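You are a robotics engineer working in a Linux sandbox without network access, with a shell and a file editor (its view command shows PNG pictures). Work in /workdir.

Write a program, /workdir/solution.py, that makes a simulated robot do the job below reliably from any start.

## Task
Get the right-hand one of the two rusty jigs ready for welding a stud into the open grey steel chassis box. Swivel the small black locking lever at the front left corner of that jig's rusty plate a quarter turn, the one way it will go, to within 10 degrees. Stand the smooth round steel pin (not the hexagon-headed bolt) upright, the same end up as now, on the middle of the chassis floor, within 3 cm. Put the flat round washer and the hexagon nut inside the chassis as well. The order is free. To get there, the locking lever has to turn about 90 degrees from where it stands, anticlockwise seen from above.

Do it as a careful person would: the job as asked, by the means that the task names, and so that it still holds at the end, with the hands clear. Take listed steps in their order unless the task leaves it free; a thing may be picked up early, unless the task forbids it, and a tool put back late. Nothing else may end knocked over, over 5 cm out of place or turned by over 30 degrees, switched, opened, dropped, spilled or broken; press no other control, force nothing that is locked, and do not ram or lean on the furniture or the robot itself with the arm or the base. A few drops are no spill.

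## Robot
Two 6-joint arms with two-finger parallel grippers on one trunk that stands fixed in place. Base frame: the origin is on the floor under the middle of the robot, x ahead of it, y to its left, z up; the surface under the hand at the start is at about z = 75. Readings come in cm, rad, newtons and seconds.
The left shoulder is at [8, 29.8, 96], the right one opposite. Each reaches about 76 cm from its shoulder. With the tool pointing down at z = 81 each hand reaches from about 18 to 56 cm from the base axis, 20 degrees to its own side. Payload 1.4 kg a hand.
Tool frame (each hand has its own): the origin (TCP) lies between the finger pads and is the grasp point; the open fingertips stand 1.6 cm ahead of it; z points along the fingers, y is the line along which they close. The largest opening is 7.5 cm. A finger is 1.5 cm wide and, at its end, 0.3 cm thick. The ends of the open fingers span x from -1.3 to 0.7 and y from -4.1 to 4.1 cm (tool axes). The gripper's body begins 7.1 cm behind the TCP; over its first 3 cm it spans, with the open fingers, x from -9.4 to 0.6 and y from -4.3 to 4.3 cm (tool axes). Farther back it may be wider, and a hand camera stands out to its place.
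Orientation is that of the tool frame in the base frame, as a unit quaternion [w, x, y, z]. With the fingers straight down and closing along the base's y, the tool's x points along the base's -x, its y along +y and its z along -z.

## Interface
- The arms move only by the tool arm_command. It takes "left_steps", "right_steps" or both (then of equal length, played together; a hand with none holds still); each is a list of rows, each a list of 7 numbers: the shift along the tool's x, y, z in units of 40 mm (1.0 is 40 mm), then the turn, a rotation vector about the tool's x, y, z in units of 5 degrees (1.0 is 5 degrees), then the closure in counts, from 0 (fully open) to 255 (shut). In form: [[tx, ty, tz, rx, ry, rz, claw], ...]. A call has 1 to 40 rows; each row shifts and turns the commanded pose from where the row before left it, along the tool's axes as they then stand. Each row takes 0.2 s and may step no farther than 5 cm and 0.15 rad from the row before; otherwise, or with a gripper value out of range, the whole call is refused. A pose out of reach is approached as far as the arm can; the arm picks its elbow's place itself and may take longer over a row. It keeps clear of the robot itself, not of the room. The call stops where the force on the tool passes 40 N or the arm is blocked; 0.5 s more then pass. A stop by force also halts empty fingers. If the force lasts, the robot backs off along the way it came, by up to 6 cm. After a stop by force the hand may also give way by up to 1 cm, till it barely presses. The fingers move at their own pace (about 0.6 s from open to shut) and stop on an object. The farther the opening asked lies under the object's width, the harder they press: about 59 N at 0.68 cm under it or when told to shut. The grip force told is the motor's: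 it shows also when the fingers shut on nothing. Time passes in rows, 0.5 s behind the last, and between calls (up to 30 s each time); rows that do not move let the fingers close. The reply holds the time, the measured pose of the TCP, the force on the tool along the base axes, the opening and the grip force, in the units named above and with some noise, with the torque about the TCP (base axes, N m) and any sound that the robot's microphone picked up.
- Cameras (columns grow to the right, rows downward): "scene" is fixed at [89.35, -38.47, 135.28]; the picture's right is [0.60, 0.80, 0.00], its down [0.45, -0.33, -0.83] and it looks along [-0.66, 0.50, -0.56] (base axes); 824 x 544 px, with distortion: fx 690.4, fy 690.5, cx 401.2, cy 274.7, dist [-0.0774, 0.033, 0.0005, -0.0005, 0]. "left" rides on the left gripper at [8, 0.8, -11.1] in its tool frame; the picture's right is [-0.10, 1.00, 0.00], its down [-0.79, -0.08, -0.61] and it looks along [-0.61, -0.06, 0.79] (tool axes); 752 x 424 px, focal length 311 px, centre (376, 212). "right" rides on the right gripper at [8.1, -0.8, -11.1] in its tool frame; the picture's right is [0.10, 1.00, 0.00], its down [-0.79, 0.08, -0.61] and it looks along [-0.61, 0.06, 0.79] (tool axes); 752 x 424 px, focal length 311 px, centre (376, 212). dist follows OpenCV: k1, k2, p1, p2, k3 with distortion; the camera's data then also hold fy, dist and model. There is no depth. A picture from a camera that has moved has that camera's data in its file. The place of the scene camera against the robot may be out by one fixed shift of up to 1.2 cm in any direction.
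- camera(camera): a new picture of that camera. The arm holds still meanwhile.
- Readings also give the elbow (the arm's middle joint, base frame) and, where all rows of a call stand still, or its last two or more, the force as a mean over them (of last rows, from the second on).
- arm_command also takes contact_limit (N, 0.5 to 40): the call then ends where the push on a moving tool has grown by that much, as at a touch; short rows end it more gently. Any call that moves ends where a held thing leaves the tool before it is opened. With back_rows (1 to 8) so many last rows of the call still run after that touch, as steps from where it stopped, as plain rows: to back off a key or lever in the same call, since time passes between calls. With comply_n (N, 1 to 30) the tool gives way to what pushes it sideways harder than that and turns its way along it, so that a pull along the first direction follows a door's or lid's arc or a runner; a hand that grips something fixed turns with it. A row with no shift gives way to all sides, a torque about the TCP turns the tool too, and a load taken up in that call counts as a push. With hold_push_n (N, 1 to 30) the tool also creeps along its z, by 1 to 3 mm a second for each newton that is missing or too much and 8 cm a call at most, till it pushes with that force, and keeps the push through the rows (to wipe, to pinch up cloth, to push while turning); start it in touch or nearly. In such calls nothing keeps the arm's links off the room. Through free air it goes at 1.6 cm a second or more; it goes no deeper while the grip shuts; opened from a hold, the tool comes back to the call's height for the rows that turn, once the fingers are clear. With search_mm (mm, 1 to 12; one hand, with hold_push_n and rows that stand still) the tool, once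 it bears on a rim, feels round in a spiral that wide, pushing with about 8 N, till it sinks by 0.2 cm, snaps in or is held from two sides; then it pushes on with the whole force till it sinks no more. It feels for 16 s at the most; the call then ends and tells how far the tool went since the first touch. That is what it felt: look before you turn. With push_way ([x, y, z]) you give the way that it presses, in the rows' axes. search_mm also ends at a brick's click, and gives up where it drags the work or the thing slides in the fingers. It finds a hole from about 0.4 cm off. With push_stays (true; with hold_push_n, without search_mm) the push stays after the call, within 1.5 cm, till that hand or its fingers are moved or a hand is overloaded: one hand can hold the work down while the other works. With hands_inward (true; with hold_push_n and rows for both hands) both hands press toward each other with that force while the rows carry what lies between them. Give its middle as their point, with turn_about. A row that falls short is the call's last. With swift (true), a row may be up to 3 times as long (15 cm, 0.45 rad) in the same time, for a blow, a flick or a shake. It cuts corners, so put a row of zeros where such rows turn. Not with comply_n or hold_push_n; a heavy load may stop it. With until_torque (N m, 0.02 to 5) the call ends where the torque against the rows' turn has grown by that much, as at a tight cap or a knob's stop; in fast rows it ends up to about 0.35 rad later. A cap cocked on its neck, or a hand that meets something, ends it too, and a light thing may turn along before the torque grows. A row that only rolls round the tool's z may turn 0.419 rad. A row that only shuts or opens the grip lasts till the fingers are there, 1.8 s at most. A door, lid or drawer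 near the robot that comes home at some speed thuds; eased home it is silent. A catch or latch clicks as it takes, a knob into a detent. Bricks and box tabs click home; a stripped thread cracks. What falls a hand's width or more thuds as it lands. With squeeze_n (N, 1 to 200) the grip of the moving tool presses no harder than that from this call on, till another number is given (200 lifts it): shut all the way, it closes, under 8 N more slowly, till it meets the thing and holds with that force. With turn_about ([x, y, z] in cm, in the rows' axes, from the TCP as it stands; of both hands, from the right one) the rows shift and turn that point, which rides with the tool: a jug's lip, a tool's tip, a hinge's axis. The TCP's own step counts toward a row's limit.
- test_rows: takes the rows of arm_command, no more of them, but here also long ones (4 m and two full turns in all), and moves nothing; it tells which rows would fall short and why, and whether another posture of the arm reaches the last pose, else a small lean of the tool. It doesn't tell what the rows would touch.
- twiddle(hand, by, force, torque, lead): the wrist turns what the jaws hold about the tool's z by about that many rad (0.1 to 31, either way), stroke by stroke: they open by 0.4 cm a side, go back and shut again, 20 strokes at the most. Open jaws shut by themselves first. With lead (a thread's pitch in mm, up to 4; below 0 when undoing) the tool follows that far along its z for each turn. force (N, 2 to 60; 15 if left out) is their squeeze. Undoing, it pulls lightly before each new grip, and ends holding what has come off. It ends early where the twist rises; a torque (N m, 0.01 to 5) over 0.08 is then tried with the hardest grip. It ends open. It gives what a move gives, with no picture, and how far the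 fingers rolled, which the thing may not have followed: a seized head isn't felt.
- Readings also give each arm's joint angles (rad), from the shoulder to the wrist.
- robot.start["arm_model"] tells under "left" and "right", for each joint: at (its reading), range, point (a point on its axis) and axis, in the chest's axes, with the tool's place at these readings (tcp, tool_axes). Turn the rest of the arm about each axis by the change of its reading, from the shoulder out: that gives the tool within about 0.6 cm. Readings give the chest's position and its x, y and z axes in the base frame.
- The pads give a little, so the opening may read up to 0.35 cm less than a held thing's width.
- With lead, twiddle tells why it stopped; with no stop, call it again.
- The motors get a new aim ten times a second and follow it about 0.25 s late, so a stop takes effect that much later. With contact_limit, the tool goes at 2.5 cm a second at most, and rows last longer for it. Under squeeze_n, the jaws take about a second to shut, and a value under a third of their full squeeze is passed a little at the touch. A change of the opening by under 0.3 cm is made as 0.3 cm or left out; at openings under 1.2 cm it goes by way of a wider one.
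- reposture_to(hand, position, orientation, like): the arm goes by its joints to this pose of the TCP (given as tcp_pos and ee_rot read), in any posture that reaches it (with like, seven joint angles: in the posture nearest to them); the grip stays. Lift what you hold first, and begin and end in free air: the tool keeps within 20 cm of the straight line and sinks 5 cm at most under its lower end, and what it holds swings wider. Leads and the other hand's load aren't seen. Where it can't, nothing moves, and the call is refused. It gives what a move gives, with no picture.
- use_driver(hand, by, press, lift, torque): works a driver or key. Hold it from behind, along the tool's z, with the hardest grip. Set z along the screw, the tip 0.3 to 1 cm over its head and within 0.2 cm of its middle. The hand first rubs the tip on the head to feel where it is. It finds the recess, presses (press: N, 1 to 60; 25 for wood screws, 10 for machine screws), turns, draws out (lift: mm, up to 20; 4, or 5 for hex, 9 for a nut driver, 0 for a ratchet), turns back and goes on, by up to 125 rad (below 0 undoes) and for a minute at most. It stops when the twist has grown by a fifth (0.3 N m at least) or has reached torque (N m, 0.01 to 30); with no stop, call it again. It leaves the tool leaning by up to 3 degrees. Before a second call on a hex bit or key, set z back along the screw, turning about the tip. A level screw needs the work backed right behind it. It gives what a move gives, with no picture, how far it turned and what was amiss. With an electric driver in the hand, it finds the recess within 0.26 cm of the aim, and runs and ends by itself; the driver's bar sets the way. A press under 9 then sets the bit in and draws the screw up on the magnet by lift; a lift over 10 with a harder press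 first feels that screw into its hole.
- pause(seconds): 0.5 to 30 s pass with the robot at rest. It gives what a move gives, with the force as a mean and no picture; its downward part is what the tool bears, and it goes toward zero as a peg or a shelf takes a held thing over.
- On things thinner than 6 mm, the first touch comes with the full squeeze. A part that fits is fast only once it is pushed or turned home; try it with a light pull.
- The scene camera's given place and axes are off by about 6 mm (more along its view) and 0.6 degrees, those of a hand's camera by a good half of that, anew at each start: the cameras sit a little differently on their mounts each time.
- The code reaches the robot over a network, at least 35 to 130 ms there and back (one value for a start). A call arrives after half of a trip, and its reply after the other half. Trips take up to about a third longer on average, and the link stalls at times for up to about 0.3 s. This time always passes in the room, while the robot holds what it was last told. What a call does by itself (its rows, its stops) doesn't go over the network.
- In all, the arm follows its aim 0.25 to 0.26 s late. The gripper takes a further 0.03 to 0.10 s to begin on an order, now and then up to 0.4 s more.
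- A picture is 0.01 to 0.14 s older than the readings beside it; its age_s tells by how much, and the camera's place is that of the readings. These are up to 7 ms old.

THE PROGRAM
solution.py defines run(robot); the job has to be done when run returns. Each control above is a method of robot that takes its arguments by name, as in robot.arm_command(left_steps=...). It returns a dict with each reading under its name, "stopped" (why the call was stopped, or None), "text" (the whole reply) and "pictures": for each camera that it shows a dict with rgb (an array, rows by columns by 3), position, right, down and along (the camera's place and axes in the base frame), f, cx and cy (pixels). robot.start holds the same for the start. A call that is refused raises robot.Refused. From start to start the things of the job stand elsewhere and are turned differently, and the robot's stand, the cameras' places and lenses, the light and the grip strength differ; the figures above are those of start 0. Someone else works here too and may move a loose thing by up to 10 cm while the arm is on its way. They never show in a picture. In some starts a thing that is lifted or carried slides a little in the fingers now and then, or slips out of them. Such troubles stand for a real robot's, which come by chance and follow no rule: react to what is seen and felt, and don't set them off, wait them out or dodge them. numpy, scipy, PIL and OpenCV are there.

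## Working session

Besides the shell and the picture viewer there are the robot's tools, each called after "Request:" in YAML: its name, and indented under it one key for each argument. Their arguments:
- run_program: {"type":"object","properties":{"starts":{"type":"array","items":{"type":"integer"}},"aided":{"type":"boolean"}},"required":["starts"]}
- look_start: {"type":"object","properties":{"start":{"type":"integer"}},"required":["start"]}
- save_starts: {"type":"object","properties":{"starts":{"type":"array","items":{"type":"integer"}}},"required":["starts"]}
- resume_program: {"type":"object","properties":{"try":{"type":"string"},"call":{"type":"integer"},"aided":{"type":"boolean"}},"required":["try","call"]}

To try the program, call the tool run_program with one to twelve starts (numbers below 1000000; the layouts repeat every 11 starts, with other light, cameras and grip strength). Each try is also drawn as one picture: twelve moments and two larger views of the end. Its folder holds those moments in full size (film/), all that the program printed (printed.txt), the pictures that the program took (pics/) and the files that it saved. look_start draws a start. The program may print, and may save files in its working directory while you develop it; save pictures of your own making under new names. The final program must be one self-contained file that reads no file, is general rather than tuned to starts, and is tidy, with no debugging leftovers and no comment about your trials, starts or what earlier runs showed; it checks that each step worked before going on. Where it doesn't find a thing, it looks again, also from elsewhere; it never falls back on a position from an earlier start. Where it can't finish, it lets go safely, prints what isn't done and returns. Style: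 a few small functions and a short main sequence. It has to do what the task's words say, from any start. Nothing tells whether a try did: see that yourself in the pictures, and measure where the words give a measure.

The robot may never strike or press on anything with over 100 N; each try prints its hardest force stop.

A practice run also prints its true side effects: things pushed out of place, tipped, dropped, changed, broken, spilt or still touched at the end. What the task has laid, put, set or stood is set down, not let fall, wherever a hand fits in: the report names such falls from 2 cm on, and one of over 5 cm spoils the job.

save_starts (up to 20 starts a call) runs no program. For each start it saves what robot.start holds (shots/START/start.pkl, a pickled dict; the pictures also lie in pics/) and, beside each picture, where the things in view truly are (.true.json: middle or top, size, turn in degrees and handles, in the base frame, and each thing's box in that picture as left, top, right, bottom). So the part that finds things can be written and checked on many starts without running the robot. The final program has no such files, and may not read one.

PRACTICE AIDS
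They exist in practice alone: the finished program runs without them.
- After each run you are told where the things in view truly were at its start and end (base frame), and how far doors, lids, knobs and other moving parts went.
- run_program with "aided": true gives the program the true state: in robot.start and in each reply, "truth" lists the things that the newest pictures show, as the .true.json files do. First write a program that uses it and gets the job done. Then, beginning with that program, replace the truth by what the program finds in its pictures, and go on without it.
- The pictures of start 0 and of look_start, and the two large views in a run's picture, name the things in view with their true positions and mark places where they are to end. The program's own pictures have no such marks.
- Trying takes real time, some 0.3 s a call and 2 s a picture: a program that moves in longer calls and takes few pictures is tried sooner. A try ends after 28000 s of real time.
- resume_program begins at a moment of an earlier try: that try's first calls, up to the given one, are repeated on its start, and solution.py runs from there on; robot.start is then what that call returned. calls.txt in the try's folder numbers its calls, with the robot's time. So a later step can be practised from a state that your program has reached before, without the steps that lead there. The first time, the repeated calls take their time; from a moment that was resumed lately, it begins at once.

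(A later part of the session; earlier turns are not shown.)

```bash
cd /workdir; ls; cat mk.sh; wc -l src/*.py; cat src/a_head.py src/b_shapes.py
```

```text
H.py
armlib.py
ba.py
cr.py
dev_collect.py
dev_wrap.py
fl.py
kin.py
lib.py
man.py
mk.sh
mont.py
moves.py
ortho.py
pics
runs
shots
solution.py
src
src_old
start0
t0.py
t1.py
t10.py
t11.py
t12.py
t13.py
t14.py
t15.py
t16.py
t17.py
t18.py
t19.py
t2.py
t20.py
t21.py
t22.py
t23.py
t24.py
t25.py
t26.py
t3.py
t4.py
t5.py
t6.py
t7.py
t8.py
t9.py
v
vis.py
vis2.py
x1.py
x2.py
x3.py
x4.py
x5.py
cat src/*.py > solution.py; [ "$1" = clean ] || cat dev_wrap.py $1 >> solution.py; python3 -c "import solution"
   45 src/a_head.py
   73 src/b_shapes.py
  114 src/c_see.py
  158 src/d_arm.py
  161 src/e_bench.py
  140 src/f_plan.py
  161 src/g_job.py
  852 total
"""Get the right-hand welding jig ready: pin, nut and washer into the chassis, locking lever turned.

Things are found by matching their outlines to the edges in several pictures. Each picture is
first levelled by the bench's straight edges and placed by the jig, which also tells how far the
hand truly is from where its motors read. Lengths are in cm; a pose is (x, y, z of the foot, yaw).
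"""
from collections import namedtuple
from functools import cache
from itertools import product, starmap
from operator import itemgetter

import cv2
import numpy as np
from scipy.spatial.transform import Rotation

TABLE, PLATE, FLOOR = 75.0, 80.0, 80.25  # heights of the bench, the rusty plate, the chassis floor
CLEAR, TRAVEL = 94.0, 100.0              # heights at which a carried thing and an empty hand travel
WIDE_OPEN = 7.5
UP = np.array([0.0, 0.0, 1.0])
first = itemgetter(0)


class Trouble(Exception):
    """A step did not go as it should."""


def spin(rotvec):
    return Rotation.from_rotvec(rotvec).as_matrix()


def facing(yaw, tilt, lean=0.0):
    """Tool axes with the fingers down, swung forward by tilt toward yaw and sideways by lean."""
    return Rotation.from_euler("ZXY", [yaw, lean, np.pi - tilt]).as_matrix()


def beside(pose, x, y, z=0.0):
    """A point given in a thing's own axes."""
    return pose[:3] + spin(UP * pose[3]) @ (x, y, z)


def apart(a, b):
    """The level distance between places."""
    return np.linalg.norm(a[..., :2] - b[..., :2], axis=-1)


# ---- Shapes. An outline has rows of: point, direction, side it shows to, radius of a round flank.

def line(a, b, count, side=(0, 0, 0), radius=0.0):
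    a, b = np.array(a, float), np.array(b, float)
    way = (b - a) / np.linalg.norm(b - a)
    return [[*(a + (b - a) * (i + 0.5) / count), *way, *side, radius] for i in range(count)]


def chain(corners, count):
    return [row for a, b in zip(corners, corners[1:]) for row in line(a, b, count)]


def rod(a, b, radius, count):
    return line(a, b, count, radius=radius) + line(a, b, count, radius=-radius)


def ring(radius, z, sides, count=1, near_half=False, at=(0, 0)):
    """A level regular polygon with this inner radius; many sides make a circle."""
    turns = np.linspace(0, 2 * np.pi, sides + 1)
    corners = np.c_[np.cos(turns), np.sin(turns), 0 * turns] * radius / np.cos(np.pi / sides)
    return [row for a, b in zip(corners, corners[1:])
            for row in line(a + (*at, z), b + (*at, z), count, (a + b) * near_half)]


def moved(outline, axes, origin):
    rows = np.array(outline)
    return np.c_[rows[:, :3] @ axes.T + origin, rows[:, 3:6] @ axes.T, rows[:, 6:9] @ axes.T,
                 rows[:, 9]].tolist()


def lying(view, poses):
    """How well a picture shows a lying pin or bolt: a bright streak with a dark head at one end."""
    streak, left, right = (view.shade(line(*SHANK, 16, radius=r), poses) for r in (0, 0.6, -0.6))
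    head, no_head = (view.shade(rod((x, 0, 0.8), (x + 1, 0, 0.8), 0.5, 3), poses) for x in (1.85, -4.2))
    beyond = view.shade(line((-7.1, 0, 0.5), (7.3, 0, 1), 2), poses)
    streak, flank = (np.reshape(shades, (-1, 4, 4)).mean(2) for shades in (streak, np.maximum(left, right)))
    stands_out = np.sort(np.c_[streak - flank, streak.mean(1)[:, None] - beyond])[:, :2].mean(1)
    return 1 + np.log(np.maximum(stands_out * (1 + np.tanh(3 * (no_head - head).mean(1))), 0.004)) / 2


SHANK = (-2.85, 0, 0.6), (1.8, 0, 0.8)
# A shape is a list of outlines, all of which have to show, or a function that rates poses.
SHAPES = {
    "pin": [ring(0.71, 5.8, 6, 3) + ring(0.8, 4.75, 6, 3, True),
            rod((0, 0, 0.1), (0, 0, 3.2), 0.58, 7) + ring(0.5, 0, 12, 1, True)],
    "nut": [ring(0.845, 0.76, 6, 3) + ring(0.845, 0.05, 6, 2, True), ring(0.39, 0.84, 12)],
    "washer": [ring(1.19, 0.25, 20), ring(0.62, 0.25, 14)],
    "fallen pin": lying,
}
POST = ring(1.15, 0, 16, 1, True) + rod((0, 0, 0), (0, 0, 1.8), 1.28, 3) + ring(0.58, 3.15, 10)
HANDLE = rod((0.8, 0, 2.67), (3.4, 0, 2.67), 0.38, 8) + line((3.67, -0.3, 2.67), (3.67, 0.3, 2.67), 3)
# The jig is measured from the foot of the lever's post.
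JIG = (POST + line((-1, -34, 0), (-1, 8, 0), 20) + line((2, 11.7, 0), (8, 11.7, 0), 5)
       + line((-2.62, 4, -4.13), (-2.62, 15, -4.13), 7) + line((-1, 17.17, -4.13), (20, 17.17, -4.13), 9)
       + ring(1.56, -4.13, 10, at=(1.37, 13.48))
       + chain([(0.73, 1.48, 3), (2.15, 1.48, 6.87), (4.9, 1.48, 6.87)], 4)
       + chain([(0.73, 2.02, 3), (2.15, 2.02, 6.87), (4.9, 2.02, 6.87)], 4)
       + chain([(-2.27, -24.28, 0), (-2.27, -24.28, 5.03), (3.3, -24.28, 5.03)], 4)
       + chain([(-2.27, -23.43, 0), (-2.27, -23.43, 5.03), (3.3, -23.43, 5.03)], 4))
CHASSIS = (line((-7.75, -16, 6.7), (-7.75, 16, 6.7), 14) + line((-7, -16, 6.7), (-7, 8, 6.7), 10)
           + line((7.65, -16, 8.7), (7.65, 16, 8.7), 16)
           + chain([(-7.75, 16.7, 6.6), (-0.7, 16.7, 8.95), (7.65, 16.7, 9.0)], 7)
           + chain([(-7.75, -16.7, 6.7), (0.5, -16.7, 7.8), (7.65, -16.7, 7.8)], 7)
           + [row for s in (1, -1) for row in
              line((7.55 * s, -16, 0.25), (7.55 * s, 16, 0.25), 10, (-s, 0, 0))
              + line((-7, 16.55 * s, 0.25), (7, 16.55 * s, 0.25), 8, (0, -s, 0))])
# The open fingers, in tool axes.
FINGERS = [row for s in (1, -1) for row in
           chain([(0.6, 4.01 * s, 1.5), (0.6, 4.55 * s, -1.4), (0.6, 5.86 * s, -4.45)], 7)
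           + line((-0.85, 3.75 * s, 1.2), (-3.87, 3.75 * s, -3.3), 12) + line((0.6, 4 * s, 1), (0.6, 4 * s, -5), 4)
           + line((0.6, 3.85 * s, 1.6), (0.6, 4.05 * s, 1.6), 2) + line((0.6, 4.3 * s, -6.3), (0.6, 5.8 * s, -6.3), 3)]
```

```bash
cd /workdir; cat src/c_see.py src/d_arm.py
```

```text
# ---- Seeing

def grid(middle, reach, step):
    """All points within reach of the middle, axis by axis."""
    axes = [m + step * np.arange(-round(r / step), round(r / step) + 1) for m, r in zip(middle, reach)]
    return np.stack(np.meshgrid(*axes), -1).reshape(-1, len(axes))


def climb(rate, tries, step):
    """The best-rated point near the tries, and its rating: a random search that narrows down."""
    random, step = np.random.default_rng(0), np.array(step, float)
    for keep in (150, 80, 40, 20, 10, 5, 3, 2, 1):
        ratings = np.concatenate([rate(tries[i:i + 2000]) for i in range(0, len(tries), 2000)])
        best = tries[np.argsort(-ratings)[:keep]]
        near = best[random.integers(len(best), size=300 + 12 * keep)]
        tries = np.r_[best, near + random.normal(size=near.shape) * step]
        step *= 0.65
    return best[0], float(ratings.max())


class View:
    """A picture's edges, with the camera's place and axes."""

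    def __init__(self, picture):
        self.lens = np.array([[picture["f"], 0, picture["cx"] - 0.5],
                              [0, picture.get("fy", picture["f"]), picture["cy"] - 0.5], [0, 0, 1]])
        self.place = np.array(picture["position"], float)
        self.axes = Rotation.from_matrix(np.c_[picture["right"], picture["down"], picture["along"]]).as_matrix()
        self.rgb = cv2.undistort(picture["rgb"], self.lens, np.array(picture.get("dist", [0] * 5), float))
        self.grey = np.float32(self.rgb).min(2) / 255
        smooth = cv2.GaussianBlur(np.float32(self.rgb), (0, 0), 0.8)
        slope = (cv2.Scharr(smooth, -1, 1, 0) + 1j * cv2.Scharr(smooth, -1, 0, 1)) / 32
        edge = (slope ** 2).mean(2)  # squared, so light-to-dark and dark-to-light count alike
        edge /= 1.6 * np.sqrt((abs(edge) + 1e-6) * (cv2.GaussianBlur(abs(edge), (0, 0), 2.5) + 1.4))
        self.edges = np.float32(np.dstack([edge.real, edge.imag]))

    def level(self, reach, on_hand):
        """Turn the camera's axes till the straight edges in the picture run along the base's axes."""
        found = cv2.createLineSegmentDetector().detect(cv2.cvtColor(self.rgb, cv2.COLOR_RGB2GRAY))[0]
        if found is None:
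            raise Trouble("the picture shows nothing")
        ends = found.reshape(-1, 2, 2)
        length = np.linalg.norm(ends[:, 0] - ends[:, 1], axis=1)
        rays = np.dstack([ends, np.ones((len(ends), 2))]) @ np.linalg.inv(self.lens).T
        across, down = abs(rays[..., 0].mean(1)), rays[..., 1].mean(1)
        gripper = on_hand & (down > -0.17) & (across < 0.54 + 1.1 * down)
        use = (length > 20) & ~gripper
        self.segments = rays[use]
        rays, length = rays[use] @ self.axes.T, length[use]
        rays /= np.linalg.norm(rays, axis=2, keepdims=True)
        normal, middle = np.cross(rays[:, 0], rays[:, 1]), rays.mean(1)

        def rate(turns, slack):
            axes = spin(turns).transpose(0, 2, 1)
            off = (abs(normal @ axes) / np.sqrt(1.001 - (middle @ axes) ** 2)).min(2) * self.lens[0, 0]
            return (length / (1 + (off / (0.6 + slack * length)) ** 2)).sum(1)

        turn, _ = climb(lambda t: rate(t, 0.012), grid([0] * 3, [reach] * 3, 0.02), [0.015] * 3)
        turn, _ = climb(lambda t: rate(t, 0.004), turn[None], [0.005] * 3)
        self.axes = spin(turn) @ self.axes

    def sticks(self, height):
        """Poses along the picture's finger-long straight edges, both ways, were they at this height."""
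        rays = self.segments @ self.axes.T
        rays = rays[(rays[..., 2] < -0.1).all(1)]
        a, b = (self.place + rays * (height - self.place[2]) / rays[..., 2:]).transpose(1, 0, 2)
        poses = np.c_[(a + b) / 2, np.arctan2(*(b - a).T[1::-1])][abs(np.linalg.norm(b - a, axis=1) - 4) < 2]
        return np.r_[poses, poses + (0, 0, 0, np.pi)]

    def trace(self, outline, poses):
        """An outline at each pose: pixels and edge normals (as complex numbers), and which rows show."""
        rows, poses = np.float32(outline), np.float32(poses - (*self.place, 0))
        point, way, side = ((rows[:, k] + 1j * rows[:, k + 1]) * np.exp(1j * poses[:, 3:]) for k in (0, 3, 6))
        x, y, z = point.real + poses[:, :1], point.imag + poses[:, 1:2], rows[:, 2] + poses[:, 2:3]
        camera = np.float32(self.lens @ self.axes.T)
        u, v, depth = (a * x + b * y + c * z for a, b, c in camera)
        du, dv, deeper = (a * way.real + b * way.imag + c * rows[:, 5] for a, b, c in camera)
        depth = np.maximum(depth, 1e-3)
        pixel = (u + 1j * v) / depth
        normal = 1j * (du + 1j * dv - pixel * deeper)
        normal /= abs(normal) + 1e-6
        pixel += normal * rows[:, 9] * float(self.lens[0, 0]) / depth
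        return pixel, normal, side.real * x + side.imag * y + rows[:, 8] * z <= 0

    def shade(self, outline, poses):
        pixel = self.trace(outline, poses)[0]
        return cv2.remap(self.grey, np.dstack([pixel.real, pixel.imag]), None, cv2.INTER_LINEAR, borderValue=1)

    def match(self, shape, poses):
        """How well a shape lies on the picture's edges at each pose, from 0 to about 1."""
        if callable(shape):
            return shape(self, poses)
        joint = 1.0
        for outline in shape:
            pixel, normal, shows = self.trace(outline, poses)
            edge = cv2.remap(self.edges, np.dstack([pixel.real, pixel.imag]), None, cv2.INTER_LINEAR)
            fit = ((edge[..., 0] - 1j * edge[..., 1]) * normal ** 2).real
            joint = joint * np.maximum((fit * shows).sum(1) / shows.sum(1), 0.01)
        return joint ** (1 / len(shape))

    def align(self, marks, reach):
        """Shift the camera till an outline in the base frame lies on its edges; gives the shift."""
        off, match = climb(lambda offs: self.match([marks], offs) - 0.03 * ((offs / reach) ** 2).sum(1),
                           grid([0] * 4, (reach, reach, reach, 0), reach / 10), (0.15, 0.15, 0.15, 0))
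        shift = -off[:3] * (match > 0.17)
        self.place += shift
        return shift


def find(views, shape, tries, step):
    """The pose at which a shape matches best, judged by the two views that show it best."""
    return climb(lambda poses: np.sort([v.match(shape, poses) for v in views], 0)[-2:].mean(0), tries, step)


# ---- Moving

class Arm:
    """One arm. Poses in and out are true ones: the motors' readings, corrected by what was seen."""

    def __init__(self, robot, side):
        self.robot, self.side, self.reply = robot, side, robot.start
        self.model = {key: np.array(value, float) for key, value in robot.start["arm_model"][side].items()}
        self.chest = np.array(robot.start["chest position"])
        self.base = self.chest + self.model["point"][0]
        self.aim, self.gap = self.read("joint angles"), WIDE_OPEN
        self.shift, self.twist = np.zeros(3), np.eye(3)
        self.tried = []  # x, y and yaw of each grasp begun
        view, (tcp, axes) = View(robot.camera(camera=side)["pictures"][side]), self.pose()
        view.place, view.axes = axes.T @ (view.place - tcp), axes.T @ view.axes
        fingers, _ = find([view], [FINGERS], grid([0] * 4, (0.9, 0.9, 1.35, 0), 0.15), (0.1, 0.1, 0.1, 0))
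        self.eye, self.eye_axes = view.place - fingers[:3], view.axes

    def read(self, name):
        return np.array(self.reply[f"{self.side}_{name}"], float)

    def pose(self):
        axes = Rotation.from_quat(np.roll(self.read("ee_rot"), -1)).as_matrix()
        return self.read("tcp_pos") + self.shift, axes @ self.twist

    def bearing(self, point):
        return np.arctan2(point[1] - self.base[1], point[0] - self.base[0])

    def forward(self, joints):
        """The tool's place and axes as they would read at these joint angles, and their Jacobian."""
        turn, origin, pivots, hinges = np.eye(3), self.chest, [], []
        for point, axis, angle in zip(self.model["point"], self.model["axis"], joints - self.model["at"]):
            pivots.append(turn @ point + origin)
            hinges.append(turn @ axis)
            turn = turn @ spin(axis * angle)
            origin = pivots[-1] - turn @ point
        tcp = turn @ self.model["tcp"] + origin
        return tcp, turn @ self.model["tool_axes"].T, np.c_[np.cross(hinges, tcp - pivots) / 20, hinges].T

    def solve(self, tcp, axes, margin=0.05):
        """Joint angles for a pose, or None where they would come nearer than margin to their ends."""
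        joints = np.array([0, 0.5, 0, 1.5, 0.8, 1.57, 0])
        for _ in range(40):
            place, turn, jacobian = self.forward(joints)
            off = np.r_[(tcp - self.shift - place) / 20,
                        Rotation.from_matrix(axes @ (turn @ self.twist).T).as_rotvec()]
            if np.linalg.norm(off) < 1e-4:
                low, high = self.model["range"].T
                return joints if np.minimum(joints - low, high - joints)[high > low].min() > margin else None
            step = jacobian.T @ np.linalg.solve(jacobian @ jacobian.T + 1e-3 * np.eye(6), off)
            joints = joints + step / max(1, abs(step).max() / 0.4)
        return None

    def reach(self, tcp, axes):
        """Joint angles for a pose, with the tool leaning outward no more than it must."""
        hinge = spin(UP * self.bearing(tcp)) @ (0, -1, 0)
        for lean in np.arange(0, 1.0, 0.05):
            joints = self.solve(np.array(tcp, float), spin(hinge * lean) @ axes)
            if joints is not None:
                return joints
        raise Trouble(f"the {self.side} arm cannot reach {np.round(tcp)}")

    def play(self, path, pace=3.0, **options):
        """Run through a list of joint angles at pace cm a row; tells why it stopped, if it did."""
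        rows, claw = [], 255 * (1 - self.gap / WIDE_OPEN)
        for goal in path:
            tcp, axes, _ = self.forward(self.aim)
            way = max(np.linalg.norm(self.forward(goal)[0] - tcp), 36 * np.linalg.norm(goal - self.aim))
            for joints in np.linspace(self.aim, goal, int(way / pace) + 2)[1:]:
                to, turned, _ = self.forward(joints)
                turn = Rotation.from_matrix(axes.T @ turned).as_rotvec(degrees=True)
                rows.append(np.r_[axes.T @ (to - tcp) / 4, turn / 5, claw].tolist())
                tcp, axes = to, turned
            self.aim = goal
        rows.append([0.0] * 6 + [claw])
        for i in range(0, len(rows), 40):
            self.reply = self.robot.arm_command(**{f"{self.side}_steps": rows[i:i + 40]}, **options)
            if self.reply["stopped"] or "out of reach" in self.reply["text"]:
                self.aim = self.read("joint angles")
                return self.reply["stopped"] or "out of reach"
        return None

    def move(self, points, axes, pace=3.0):
        stopped = self.play([self.reach(point, axes) for point in points], pace)
        if stopped:
            raise Trouble(f"the {self.side} arm was stopped: {stopped}")

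    def rise(self, top=TRAVEL):
        (x, y, z), axes = self.pose()
        self.move([(x, y, height) for height in (*np.arange(z + 3, top - 2, 4), top)], axes)

    def park(self):
        self.gap = WIDE_OPEN
        self.move([(20, self.base[1], TRAVEL)], facing(0, 0))

    def withdraw(self):
        self.grip(max(self.gap, self.read("opening") + 0.6) if self.gap < 3 else self.gap)
        self.rise()
        self.park()

    def steer(self, tcp, axes):
        """One step toward a pose, with the command led ahead by as much as each joint lags."""
        joints = self.read("joint angles")
        off, lag = self.reach(tcp, axes) - joints, self.aim - joints
        lag = np.where((abs(off) > 0.002) & (lag * np.sign(off) < 0.003), 0.003 * np.sign(off), lag)
        stopped = self.play([joints + off + lag], 1.0)
        if stopped:
            raise Trouble(f"the {self.side} arm was stopped: {stopped}")

    def nudge(self, ways):
        """Shift the command, so that the hand goes on pressing on what it touches."""
        here, axes = self.pose()
        self.play([self.aim + self.reach(here + way, axes) - self.reach(here, axes) for way in ways], 0.5)

    def settle(self, tcp, axes, within):
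        for _ in range(12):
            self.steer(tcp, axes)
            if np.linalg.norm(self.pose()[0] - tcp) < within:
                return
        if np.linalg.norm(self.pose()[0] - tcp) > 3 * within:
            raise Trouble(f"the {self.side} hand did not get to {np.round(tcp)}")

    def sink(self, tcp, axes, beyond=-0.1, slant=0):
        """Go down in ever smaller steps, this far beyond a pose; tells whether the hand is borne."""
        pushes, stalled = [self.read("ft_force")[2]], False
        for _ in range(40):
            here = self.pose()[0]
            height = here[2] - tcp[2]
            if height < -beyond:
                return False
            if stalled:
                self.nudge([-0.2 * UP])
            else:
                self.steer(tcp + (UP + slant) * (height - max(0.4 * height, 0.2)), axes)
            stalled = here[2] - self.pose()[0][2] < 0.07
            if not stalled:
                pushes.append(self.read("ft_force")[2])
            elif self.read("ft_force")[2] > np.median(pushes) + 3:
                return True
        raise Trouble(f"the {self.side} hand does not come down")

    def grip(self, gap, **options):
        self.gap = gap
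        self.play([self.aim] * 2, **options)

    def look(self, marks=None):
        """A new, levelled view from the hand, which also corrects the hand's pose."""
        view = View(self.robot.camera(camera=self.side)["pictures"][self.side])
        tcp, axes = self.pose()
        view.axes = axes @ self.eye_axes
        view.level(0.1, True)
        self.twist = Rotation.from_matrix(self.twist @ axes.T @ view.axes @ self.eye_axes.T).as_matrix()
        view.place = tcp + self.pose()[1] @ self.eye
        if marks:
            self.shift += view.align(marks, 1.5)
        return view
```

```bash
cd /workdir; cat src/e_bench.py src/f_plan.py
```

```text
# ---- The bench

# Blocks to keep clear of, as (x from, x to, y from, y to, top).
PLATES = [(-1, 40, -39, 11.7, 0), (14.6, 40, 22, 60, 0),
          (-2.6, 40, 2.7, 17.2, -4.1), (-0.3, 40, -45, -32.5, -4.1), (7.7, 40, 20.3, 35, -4.1)]
FITTINGS = [(-1.3, 1.3, -1.3, 1.3, 3.2), (0.2, 4.9, 1.5, 2, 6.9), (6, 7, -8, -7, 4.5),    # post, stops
            (-2.3, 3.3, -24.3, -23.4, 5), (1.4, 4, -31, -24.8, 3),
            (8.1, 15, 4.4, 11, 7), (9.8, 18, 6.2, 9.2, 13), (5, 20, -38, -31, 11.7),      # clamps
            (-11, -6, -9, -7, -3), (-6, 6, -9, -7, 2.3), (-11, -3, -41, -39, -4.3),       # leads
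            (-11, 0, 25.5, 28.5, -4.3), (-7.5, 5.5, 31.7, 55, 3.6)]                       # pedal
WALLS = [(-7.8, -7, -16.8, 16.8, 6.7), (7.5, 7.8, -16.8, 16.8, 9),
         (-7.8, 7.8, 16.5, 16.8, 9), (-7.8, 7.8, -16.8, -16.5, 9)]
TRUNK = [(-15, 16.2, -43, 43, 87.4)]
BULK = {"pin": (-0.9, 0.9, -0.9, 0.9, 5.8), "fallen pin": (-2.9, 2.9, -0.8, 0.8, 1.6),
        "nut": (-0.9, 0.9, -0.9, 0.9, 0.9), "washer": (-1.2, 1.2, -1.2, 1.2, 0.3),
        "bolt": (-2.9, 2.9, -0.8, 0.8, 1.7)}
LEAST_MATCH = {"washer": 0.55, "nut": 0.45, "pin": 0.38}


def within(pose, points):
    """Points of the base frame in a thing's own axes."""
    return (points - pose[:3]) @ spin(UP * pose[3])


def overlook(arm, spot, height, tilt):
    """Bring the hand to where its camera has a spot in view."""
    yaw = arm.bearing(spot)
    arm.move([beside(np.r_[spot[:2], height, yaw], -9, 0)], facing(yaw, tilt))


class Bench:
    """Where the jig, its lever, the chassis and the loose things are, as last seen."""

    def __init__(self, robot):
        self.robot, self.arms = robot, [Arm(robot, "left"), Arm(robot, "right")]
        self.jig = self.lever = self.chassis = self.marks = None
        self.things, self.last_seen = {}, {}

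    def survey(self, sidestep):
        """Look from all round and find everything anew."""
        views = []
        for arm in self.arms:
            arm.shift = np.zeros(3)
            for y in (0.3 * arm.base[1], 0.8 * arm.base[1]):
                arm.move([(21, y + sidestep, TRAVEL)], facing(0, 0))
                views.append(arm.look())
            arm.park()
        self.find_jig(views)
        views.append(View(self.robot.camera(camera="scene")["pictures"]["scene"]))
        views[-1].level(0.04, False)
        self.marks = moved(JIG, np.eye(3), self.jig[:3])
        for view in views:
            view.align(self.marks, 3)
        self.find_chassis(views, beside(self.jig, 15, -13))
        self.marks += moved(CHASSIS, spin(UP * self.chassis[3]), self.chassis[:3])
        for arm in self.arms:
            overlook(arm, self.chassis + (0, sidestep, 0, 0), TRAVEL, 0)
            views.append(arm.look(self.marks))
            arm.park()
        self.find_lever(views)
        if not self.find_standing(views, 0):
            views += self.look_closer(sidestep)
            self.find_standing(views, 0.08)
        self.find_lying(views)

    def look_closer(self, sidestep):
        """Views from low down, all along the plate's front edge."""
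        for arm, places in zip(self.arms, ((22, 12, 2), (-30, -20, -10))):
            for y in places:
                arm.move([beside(self.jig, -4, y + sidestep, z) for z in (14, 9)], facing(0, 0))
                yield arm.look(self.marks)
            arm.withdraw()

    def find_jig(self, views):
        everywhere = grid((35, 8, PLATE, 0), (15, 22, 1, 0), 0.5)
        sightings = [find([view], [JIG], everywhere, (0.3, 0.3, 0.3, 0)) for view in views]
        sightings = [pose for pose, match in sightings if match > 0.4]
        if not sightings:
            raise Trouble("the jig is not to be seen")
        self.jig = np.r_[np.median(sightings, 0)[:2], PLATE, 0]

    def find_chassis(self, views, near):
        tries = [grid((*near, yaw), (11, 11, 0, 0), 0.5) for yaw in np.arange(-0.6, 0.61, 0.05)]
        pose, match = find(views, [CHASSIS], np.concatenate(tries), (0.3, 0.3, 0, 0.02))
        if match < 0.35:
            raise Trouble("the chassis is not to be seen")
        self.chassis = pose

    def find_lever(self, views):
        tries = grid(self.jig + (0, 0, 0, 0.75 * np.pi), (0, 0, 0, 1), 0.02)
        self.lever, _ = find(views, [HANDLE], tries, (0, 0, 0, 0.02))

    def find_standing(self, views, leeway):
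        """Tells whether washer, nut and upright pin are found; near its last place, a thing gets leeway."""
        tries, step = grid(self.jig + (8, -3, 0, 0), (19, 42, 0, 0), 0.3), (0.15, 0.15, 0.03, 0.3)
        tries[:, 2] = self.ground(tries[:, :3])
        tries = np.r_[tries, grid(self.jig + (0, -15, TABLE - PLATE, 0), (1.2, 18, 0, 0), 0.3)]
        tries[:, 3] = np.random.default_rng(0).uniform(0, np.pi / 3, len(tries))
        self.things = {}
        for name, least in LEAST_MATCH.items():
            pose, match = find(views, SHAPES[name], tries, step)
            if match > least:
                self.last_seen[name] = pose
            elif name in self.last_seen and name != "pin":
                pose, match = find(views, SHAPES[name], tries[apart(tries, self.last_seen[name]) < 11], step)
                match += leeway
            if match > least:
                self.things[name] = pose
                tries = tries[apart(tries, pose) > 1.6]
        return len(self.things) == len(LEAST_MATCH)

    def find_lying(self, views):
        """Find the bolt, and the pin if it is not upright: it is smoother, and not where the bolt lay."""
        tries = np.concatenate([view.sticks(ground + 0.6) for view in views for ground in (TABLE, PLATE)])
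        tries = np.repeat(tries[(abs(tries[:, :2] - self.jig[:2] - (7, -3)) < (18, 35)).all(1)], 40, 0)
        tries[:, :2] += np.random.default_rng(0).normal(0, 0.5, (len(tries), 2))
        tries[:, 2] = self.ground(tries[:, :3])
        found, bolt = [], self.last_seen.get("bolt", np.zeros(4))
        for _ in range(1 if "pin" in self.things else 2):
            pose, match = find(views, lying, tries, (0.2, 0.2, 0.1, 0.05))
            tries = tries[apart(tries, pose) > 2.5]
            if match > 0.46:
                found.append((match - 0.18 * (apart(pose, bolt) < 2), pose))
        for name, (_, pose) in zip(("bolt", "fallen pin"), sorted(found, key=first)):
            self.things[name] = self.last_seen[name] = pose

    def ground(self, points):
        """The height of the surface under each point."""
        x, y, _ = within(self.jig, points).T
        over = [(x > x0) & (x < x1) & (y > y0) & (y < y1) for x0, x1, y0, y1, _ in PLATES]
        return np.select([self.inside(points), *over], [FLOOR, *(PLATE + block[4] for block in PLATES)], TABLE)

    def inside(self, points):
        return (abs(within(self.chassis, points)[..., :2]) < (7.6, 16.6)).all(-1)

    def room(self, points, but, foot, underneath):
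        """How far the points stay from all that rises above the height foot, but for one thing.

        The space under the rusty plate counts as free only with underneath.
        """
        groups = [(self.jig, PLATES + FITTINGS), (self.chassis, WALLS), (np.zeros(4), TRUNK),
                  (self.lever, [(0, 3.7, -0.4, 0.4, 3.1)])]
        groups += [(pose, [BULK[name]]) for name, pose in self.things.items() if name != but]
        gaps = []
        for pose, blocks in groups:
            (x, y, z), (x0, x1, y0, y1, top) = within(pose, points).T[..., None], np.transpose(blocks)
            below = [np.minimum(top, 0) - 1.4 - z] * underneath
            each = np.max([x0 - x, x - x1, y0 - y, y - y1, z - top, *below], 0).min(0)
            gaps.extend(each[pose[2] + top > foot + 0.15])
        return min(gaps)

    def done(self):
        """The parts of the job that the pictures show as done."""
        done = {name for name, pose in self.things.items() if self.inside(pose[:3])}
        if "pin" in done and apart(self.things["pin"], self.chassis) > 2.3:
            done.remove("pin")
        if abs(self.lever[3] - np.pi) < np.radians(7):
            done.add("lever")
        return done


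# ---- Planning

# A way to hold a thing: its width there, how far along its x, the fingertips' height above its foot,
# how far the thing rises above them and, where shut fingers serve as a hook, how far behind it they go.
Hold = namedtuple("Hold", "thing width along height depth behind", defaults=[0])
UPRIGHT = {"pin": Hold("pin", 1.6, 0, 4.2, 1.6), "nut": Hold("nut", 1.6, 0, 0, 0.8),
           "washer": Hold("washer", 2.4, 0, 0, 0.3)}
BY_CAP = Hold("fallen pin", 1.6, 2.35, 0, 1.6)
BY_SHANK = [Hold("fallen pin", 1.15, along, 0, 1.2) for along in (0, -1.2, -2.4)]
BACKHAND, RIGHTING = np.radians([-30, 87])  # the tilt at a lying pin's cap, and the swing that rights it
TILTS, ALL_ROUND = np.radians(np.arange(-10, 41, 5)), np.radians(np.arange(0, 360, 5))
LENGTHWISE = np.radians([-30, -15, 0, 15, 30, 150, 165, 180, 195, 210])

# A finger along the tool's z: how far back its x reaches, and its thickness.
FINGER = [(1.6, -0.6, 0.3), (0.8, -1.2, 0.5), (0, -1.8, 0.7), (-1.5, -2.9, 1), (-2.4, -3.6, 1.3),
          (-3.3, -4.3, 1.6), (-4.8, -6.3, 2.3), (-6.3, -9.4, 2.3)]
PAD = np.array([(x, 0, z) for z in np.linspace(-1.4, 1.6, 31) for x in np.arange(0.6, 0.67 * z - 1.75, -0.1)])
BODY = np.r_[grid((-4.4, 0, -7.1), (5, 4.5, 0), 1.1), grid((-5, 0, -15.7), (7, 3.5, 3.5), 3.5)]
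CAMERA = [(4.5, 0, -11)] + [(8.9 + 1.8 * np.cos(a), y, 1.8 * np.sin(a) - 12.3)
                            for a in ALL_ROUND[::9] for y in (-2, 0, 2)]


@cache
def hand(gap):
    """Points all over the hand, in the tool's axes."""
    fingers = [(x, side * (gap / 2 + out), z) for z, back, thick in FINGER
               for x in np.linspace(back, 0.6, 6) for out in (0, thick) for side in (1, -1)]
    return np.r_[BODY, CAMERA, fingers, [(0, 0, 1.6)]]


class Grasp:
    """How an arm's hand stands at a thing: turned against it, swung forward by tilt and sideways by lean."""

    def __init__(self, arm, hold, pose, turn, tilt, lean=0.0):
        self.arm, self.hold, self.pose, self.turn, self.tilt, self.lean = arm, hold, pose, turn, tilt, lean
        self.axes = facing(pose[3] + turn, tilt, lean)
        self.gap = hold.width + 1.3 if hold.width else 0
        self.slant = spin(UP * (pose[3] + turn)) @ (0, -np.tan(lean), 0)
        self.roll = np.arccos(np.cos(pose[3] + turn - arm.bearing(pose)))

    def tcp(self):
        pad = PAD @ self.axes.T
        tip = pad[:, 2].min() - abs(np.sin(self.lean)) * (self.gap / 2 + 0.3)
        x, y, _ = pad[pad[:, 2] < tip + self.hold.depth].mean(0)
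        return beside(self.pose, self.hold.along, 0, self.hold.height) - (x - self.hold.behind, y, tip)

    def above(self, height):
        return self.tcp() + UP * height + self.slant * min(height, 4.5)

    def room(self, bench, points):
        return bench.room(points, self.hold.thing, self.pose[2], self.gap == 0)

    def hand_points(self):
        return self.tcp() + hand(self.gap) @ self.axes.T

    def room_after(self, bench, way):
        """The room that the hand and the thing have when both are shifted."""
        x0, x1, y0, y1, _ = BULK[self.hold.thing]
        thing = [beside(self.pose, x, y, 0.5) for x in (x0, 0, x1) for y in (y0, y1)]
        return self.room(bench, np.r_[self.hand_points(), thing] + way)

    def cost(self, bench):
        """Low where the hand has room, an easy posture and a free view, and has not tried the like before."""
        arm, thing = self.arm, self.hold.thing
        cost = 4 * np.exp(-2 * self.room(bench, self.hand_points())) + 0.02 * apart(self.pose, arm.base)
        cost += abs(self.tilt) + 2 * abs(self.lean) + 0.3 * self.roll
        if self.pose is bench.things.get(thing):
            sightline = np.linspace(self.pose[:3] + UP, self.above(3) + self.axes @ arm.eye, 20)
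            cost += self.room(bench, sightline[4:]) < 0
            cost += 0.6 * abs(np.sin(3 * self.turn)) * (0 < self.hold.width < 2) - self.hold.behind
            cost += sum(np.exp(-apart(self.pose, old.pose) ** 2 / 4 - 3 * ((self.axes - old.axes) ** 2).sum())
                        for old in arm.tried)
        return cost

    def in_reach(self):
        return all(self.arm.solve(self.tcp() + UP * z, self.axes, 0.1) is not None for z in (0, 2))


def ranked(bench, *choices):
    """The possible grasps with these arms, holds, poses, turns, tilts and leans: (cost, grasp), best first."""
    grasps = [grasp for grasp in starmap(Grasp, product(*choices)) if grasp.roll < 1.95]
    costed = sorted(((grasp.cost(bench), grasp) for grasp in grasps), key=first)
    return ((cost, grasp) for cost, grasp in costed if cost < 8 and grasp.in_reach())


def best(bench, *choices):
    return next(ranked(bench, *choices), (np.inf, None))


def into_chassis(bench, take):
    """The best grasp to set a thing down with: the pin upright in the middle, the others clear of it."""
    if "pin" in take.hold.thing:
        hold, places, tilt = UPRIGHT["pin"], [(0, 0)], take.tilt + RIGHTING * (take.hold is BY_CAP)
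    else:
        hold, places, tilt = take.hold, [(-2.5, y) for y in (-11, -7, 7, 11)], np.clip(take.tilt, 0.15, 0.35)
    spots = [np.r_[beside(bench.chassis, x, y, FLOOR - PLATE), 0] for x, y in places]
    return best(bench, [take.arm], [hold], spots, ALL_ROUND, [tilt])


def into_the_open(bench, take):
    """The best grasp to lay the fallen pin down with, where a hand has room to take it by its cap."""
    spots = [bench.jig + (-7, y, TABLE - PLATE, way * np.pi / 2) for y in range(-30, 24, 3) for way in (1, -1)]
    ways = [(np.inf, None)]
    for later, again in ranked(bench, bench.arms, [BY_CAP], spots, [0], [BACKHAND]):
        cost, give = best(bench, [take.arm], [take.hold], [again.pose], [np.pi * (take.turn > 1)], [take.tilt])
        ways.append((cost + later + 1, give))
    return min(ways, key=first)


def carries(bench, goal, holds, turns, tilts, leans=(0,)):
    """For each arm and tilt, the best way to take a thing to a goal: (cost, grasp, goal)."""
    for arm, tilt in product(bench.arms, tilts):
        cost, take = best(bench, [arm], holds, [bench.things[holds[0].thing]], turns, [tilt], leans)
        if take:
            yield cost + goal(bench, take)[0], take, goal


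def plan(bench, name):
    """The best next move with a thing: a grasp and its goal, or a hook, which has none."""
    if name == "pin" and "fallen pin" in bench.things:
        name = "fallen pin"
        ways = [*carries(bench, into_chassis, [BY_CAP], [0], BACKHAND + np.radians([-5, 0, 5])),
                *carries(bench, into_the_open, BY_SHANK, LENGTHWISE, TILTS[::2], (-0.4, -0.2, 0, 0.2, 0.4))]
    elif name in bench.things:
        ways = [*carries(bench, into_chassis, [UPRIGHT[name]], ALL_ROUND, TILTS if name == "pin" else TILTS[:-2])]
    else:
        raise Trouble(f"the {name} is not to be seen")
    pose = bench.things[name]
    x, y, z, _ = pose - bench.jig
    if name != "pin" and x > -4.5 and -39 < y < 12 and z < -2:
        hooks = [Hold(name, 0, 0, 0, 0.5, behind) for behind in (0.4, 1, 1.7)]
        cost, hook = best(bench, bench.arms, hooks, [pose], LENGTHWISE + np.pi / 2 - pose[3], TILTS[:7:2],
                          np.linspace(-0.8, 0.8, 11))
        ways.append((cost + (7.5 if "pin" in name else 3.5), hook, None))
    _, grasp, goal = min(ways + [(np.inf, None, None)], key=first)
    if not grasp:
        raise Trouble(f"neither hand can get at the {name}")
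    return grasp, goal
```

```bash
cd /workdir; cat src/g_job.py; cat dev_wrap.py; cat x5.py
```

```text
# ---- The job

def sight(bench, grasp, rise):
    """Find a thing anew from close by, within rise of the height it was thought to have."""
    view = grasp.arm.look(bench.marks if rise else None)
    tries = grid(grasp.pose, (0.9 + 2 * rise, 0.9 + 2 * rise, rise, 0.3), 0.15)
    pose, match = find([view], SHAPES[grasp.hold.thing], tries, (0.1, 0.1, rise / 3, 0.1))
    if match < (0.4 if rise else 0.25):
        raise Trouble(f"the {grasp.hold.thing} is no longer where it was")
    grasp.pose = pose


def straddle(bench, grasp):
    """Set the fingertips on the ground on both sides of a low thing."""
    arm = grasp.arm
    for slack in (1, 1.3, 2, 3):
        if not arm.sink(grasp.tcp(), grasp.axes, 1.2, grasp.slant):
            raise Trouble(f"there is no ground beside the {grasp.hold.thing}")
        grasp.pose[2] += arm.pose()[0][2] - grasp.tcp()[2]
        sight(bench, grasp, 0)
        if (abs((arm.pose()[0] - grasp.tcp()) @ grasp.axes) / slack < (0.15, 0.35, 1)).all():
            return
        arm.move([grasp.above(1.5)], grasp.axes)
    raise Trouble(f"the fingers do not get round the {grasp.hold.thing}")


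def holding(grasp):
    return grasp.arm.gap == 0 and abs(grasp.arm.read("opening") - grasp.hold.width) < 0.45


def approach(bench, grasp):
    """Close in on a thing, finding it anew on the way down."""
    arm, (x, y, _) = grasp.arm, grasp.above(9)
    arm.tried.append(grasp)
    arm.move([(x, y, TRAVEL), (x, y, CLEAR)], grasp.axes)
    arm.look(bench.marks)
    arm.grip(grasp.gap)
    for height in (5, 2.2) if grasp.hold.height else (9, 3):
        arm.settle(grasp.above(height), grasp.axes, 0.1 * height)
        sight(bench, grasp, 0.3)


def pick(bench, grasp):
    arm, hold = grasp.arm, grasp.hold
    if not hold.height:
        straddle(bench, grasp)
    elif arm.sink(grasp.tcp(), grasp.axes):
        raise Trouble(f"something is in the way of the {hold.thing}")
    arm.grip(0, squeeze_n=25)
    arm.grip(0, squeeze_n=200)
    if not holding(grasp):
        raise Trouble(f"the fingers missed the {hold.thing}")


def lift(bench, grasp):
    """Raise the held thing, first drawing it out from under whatever overhangs it."""
    arm = grasp.arm
    aside = max(grid(0.8 * UP, (4, 4, 0), 0.5),
                key=lambda way: min(grasp.room_after(bench, way), 0.5) - 0.2 * np.linalg.norm(way[:2]))
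    if aside[:2].any():
        arm.move([arm.pose()[0] + aside], grasp.axes, 1.0)
        grasp.pose[:2] += aside[:2]
    arm.rise(TRAVEL if "pin" in grasp.hold.thing else CLEAR + 1.6)


def put(grasp):
    """Set the held thing down, let go and lift the hand."""
    arm, hold, tcp = grasp.arm, grasp.hold, grasp.tcp()
    arm.move([(*tcp[:2], z) for z in np.linspace(arm.pose()[0][2], tcp[2] + 2.5, 4)], grasp.axes)
    if not arm.sink(tcp, grasp.axes, 2):
        raise Trouble(f"there is no ground under the {hold.thing}")
    if not holding(grasp):
        raise Trouble(f"the {hold.thing} has left the hand")
    arm.play([(arm.aim + arm.read("joint angles")) / 2])
    for wider in (0.6, 2) if hold.height else (0.8,):
        arm.grip(hold.width + wider)
    arm.rise()


def carry(bench, take, goal):
    """Take a thing to its goal; where that fails, put it back."""
    arm, give = take.arm, goal(bench, take)[1]
    pick(bench, take)
    try:
        lift(bench, take)
        if goal is into_chassis:
            overlook(arm, give.pose, arm.pose()[0][2], min(give.tilt, 0.35))
            view = arm.look(bench.marks)
            if view.match([CHASSIS], bench.chassis[None]) < 0.35:
                bench.find_chassis([view], bench.chassis[:3])
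                give = goal(bench, take)[1] or take
        put(give)
    finally:
        if holding(take):
            arm.rise()
            put(take)


def rake(bench, hook):
    """Set the shut fingers down behind a thing and draw it away from the plate's edge."""
    arm, ways = hook.arm, np.outer(np.arange(0.5, hook.pose[0] - bench.jig[0] + 7.5, 0.5), (-1, 0, 0))
    while len(ways) > 4 and hook.room_after(bench, ways[-1]) < 0:
        ways = ways[:-1]
    try:
        arm.sink(hook.tcp(), hook.axes, 1.2, hook.slant)
        arm.nudge(ways)
    finally:
        arm.move([hook.above(4.5)], hook.axes)


def bring(bench, name):
    """Take a thing into the chassis, or else to where there is room for that; tells whether it is in."""
    grasp, goal = plan(bench, name)
    approach(bench, grasp)
    if goal:
        carry(bench, grasp, goal)
    else:
        rake(bench, grasp)
    return goal is into_chassis


def turn_lever(bench):
    """Reach behind the handle with the left finger and draw it round to its stop."""
    arm, axes, gap = bench.arms[0], facing(*np.radians([10, 20])), 5.0

    def tcp_at(angle):
        behind = beside(np.r_[bench.jig[:3], angle], 2.8, -0.45, 2.67)
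        return behind - axes @ (0.6, gap / 2, 0.3)

    arm.move([(*tcp_at(np.pi / 2)[:2], TRAVEL), tcp_at(np.pi / 2) + UP * 7], axes)
    bench.find_lever([arm.look(bench.marks)])
    start, arm.gap = bench.lever[3] - 0.2, gap
    arm.settle(tcp_at(start) + UP * 6, axes, 0.2)
    if arm.sink(tcp_at(start), axes):
        raise Trouble("the finger does not get behind the lever")
    for angle in np.arange(start, np.pi + 0.45, 0.1):
        arm.steer(tcp_at(angle), axes)
        if np.linalg.norm(arm.read("ft_force")) > (12 if angle > np.pi else 25):
            break
    arm.settle(tcp_at(angle - 0.5), axes, 0.3)
    return angle > np.pi - 0.2


def run(robot):
    bench, attempts, finished = Bench(robot), [], set()
    steps = undone = ("pin", "nut", "washer", "lever")
    for rounds_left in range(16, -1, -1):
        try:
            for arm in bench.arms:
                arm.withdraw()
            bench.survey(sidestep=4 * np.sin(1.4 * (16 - rounds_left)))
            undone = [step for step in steps if step not in finished & bench.done()]
            if not (undone and rounds_left):
                break
            step = min(undone, key=lambda step: attempts.count(step) // 4)
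            attempts.append(step)
            if turn_lever(bench) if step == "lever" else bring(bench, step):
                finished.add(step)
        except (Trouble, robot.Refused) as trouble:
            print(trouble)
    print("Not done: " + ", ".join(undone) if undone else "The jig is ready.")


# ======== development wrapper
import pickle, time, traceback, sys
np.set_printoptions(precision=2, suppress=True, linewidth=220)
_L=[]; _V=[]; _C={'n':0,'truth':None}
def _log(*a): _L.append('%3d '%_C['n']+' '.join(str(round(float(x),2)) if isinstance(x,(float,np.floating)) else str(x) for x in a))
def _name(shape):
    for k,v in SHAPES.items():
        if v is shape: return k
    for k in ('JIG','CHASSIS','HANDLE','FINGERS'):
        if globals()[k] is shape[0]: return k
    return 'other'
def _wrap(owner,name,after):
    f=owner[name] if isinstance(owner,dict) else getattr(owner,name)
    def g(*a,**k):
        r=f(*a,**k);after(r,*a,**k);return r
    if isinstance(owner,dict): owner[name]=g
    else: setattr(owner,name,g)
def _af(r,views,shape,tries,step,*a,**k):
    _log('find',_name(shape),r[0],r[1],np.array([v.match(shape,r[0][None])[0] for v in views]) if len(views)>1 else '')
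    _V.append((_C['n'],_name(shape),shape if _name(shape)=='other' else None,r,[(getattr(v,'_n',0),v.place.copy(),v.axes.copy()) for v in views]))
_wrap(globals(),'find',_af)
_wrap(View,'__init__',lambda r,s,p:setattr(s,'_n',_C['n']))
_wrap(View,'align',lambda r,s,m,*a:_log('align',r,s.match([m],np.zeros((1,4)))[0]))
_wrap(Arm,'look',lambda r,s,*a,**k:_log('look',s.side,'tcp',s.pose()[0],'shift',s.shift,'twist',Rotation.from_matrix(s.twist).as_rotvec(degrees=True)))
_wrap(Arm,'steer',lambda r,s,tcp,axes,*a,**k:_log('  steer',np.array(tcp),'off',s.pose()[0]-tcp,Rotation.from_matrix(s.pose()[1]@axes.T).as_rotvec(degrees=True).round(1),'F',s.read('ft_force')))
_wrap(Arm,'sink',lambda r,s,*a,**k:_log('sink',r))
_wrap(Arm,'grip',lambda r,s,g,**k:_log('grip',float(g),'->',s.read('opening'),s.read('finger_force'),s.pose()[0]))
def _show(g,b): return '%s %s a%.1f b%.1f at %s yaw%.0f turn%.0f tilt%.0f lean%.1f room%.1f'%(g.arm.side,g.hold.thing,g.hold.along,g.hold.behind,g.pose-b.jig,np.angle(np.exp(1j*(g.pose[3]+g.turn)),1),np.degrees(g.turn),np.degrees(g.tilt),g.lean,g.room(b,g.hand_points()))
_wrap(globals(),'plan',lambda r,b,*a,**k:_log('PLAN',_show(r[0],b),'cost %.1f'%r[0].cost(b),'->',r[1] and _show(r[1](b,r[0])[1],b)))
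_J=[]
_pl=Arm.play
def _play(s,path,*a,**k):
    a0,q0=s.aim,s.read('joint angles');r=_pl(s,path,*a,**k);_J.append((_C['n'],s.side,a0,q0,s.aim,s.read('joint angles'),s.read('ft_force')))
    if sys._getframe(1).f_code.co_name=='sink': _log('  press',s.pose()[0],s.read('ft_force'))
    return r
Arm.play=_play
def truthposes(truth):
    T={t['name']:t for t in truth[::-1] if t.get('centre',[0,0])[1]>-60};o={}
    if 'locking lever' in T: p=T['locking lever']['pivot'];o['jig']=np.array([p[0],p[1],80,0.])
    for n,k in (('steel chassis','chassis'),('stop pin','pin'),('nut','nut'),('washer','washer'),('bolt','bolt')):
        if n in T:
            t=T[n];c=t['centre'];o[k]=np.array([c[0],c[1],t['foot_top_z'][0],np.radians(t.get('yaw',0)+(90 if k=='chassis' else 0))])
    return o
_run=run
class _Robot:
    def __init__(s,r): s.r=r;s.start=r.start;s.Refused=r.Refused
    def __getattr__(s,k):
        def g(**a):
            _C['n']+=1;r=getattr(s.r,k)(**a)
            if r.get('stopped'): _log('STOPPED',r['stopped'])
            for l in r['text'].split('\n'):
                if 'sound' in l or 'heard' in l or 'reach' in l or 'short' in l: _log('TEXT',l)
            if k=='camera' and r.get('truth'):
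                T={t['name']:t for t in r['truth'][::-1]}
                for n in('stop pin','nut','washer','locking lever','steel chassis','bolt'):
                    if n in T:
                        t=T[n];d=str({q:t[q] for q in t if q in('centre','yaw','now','foot_top_z','tilt','up','size')})
                        if _C.get(n)!=d and t.get('centre',[0,0])[1]>-60: _C[n]=d;_log('TRUTH',n,d)
            return r
        return g
def run(robot):
    global print
    import builtins;_p=builtins.print
    def print(*a): _log('PRINT',*a);_p(*a)
    t=time.time()
    try: _run(_Robot(robot))
    except Exception: print(traceback.format_exc())
    _log('real',time.time()-t)
    open('log.txt','w').write('\n'.join(_L)+'\n');pickle.dump((_V,_J),open('finds.pkl','wb'))

def _run(robot):
    b=Bench(robot)
    for i in range(6):
        try:
            for a in b.arms: a.withdraw()
            b.survey(4*np.sin(1.4*(i+1)))
            if 'pin' in b.done(): break
            bring(b,'pin')
        except Trouble as t: print(t)
```

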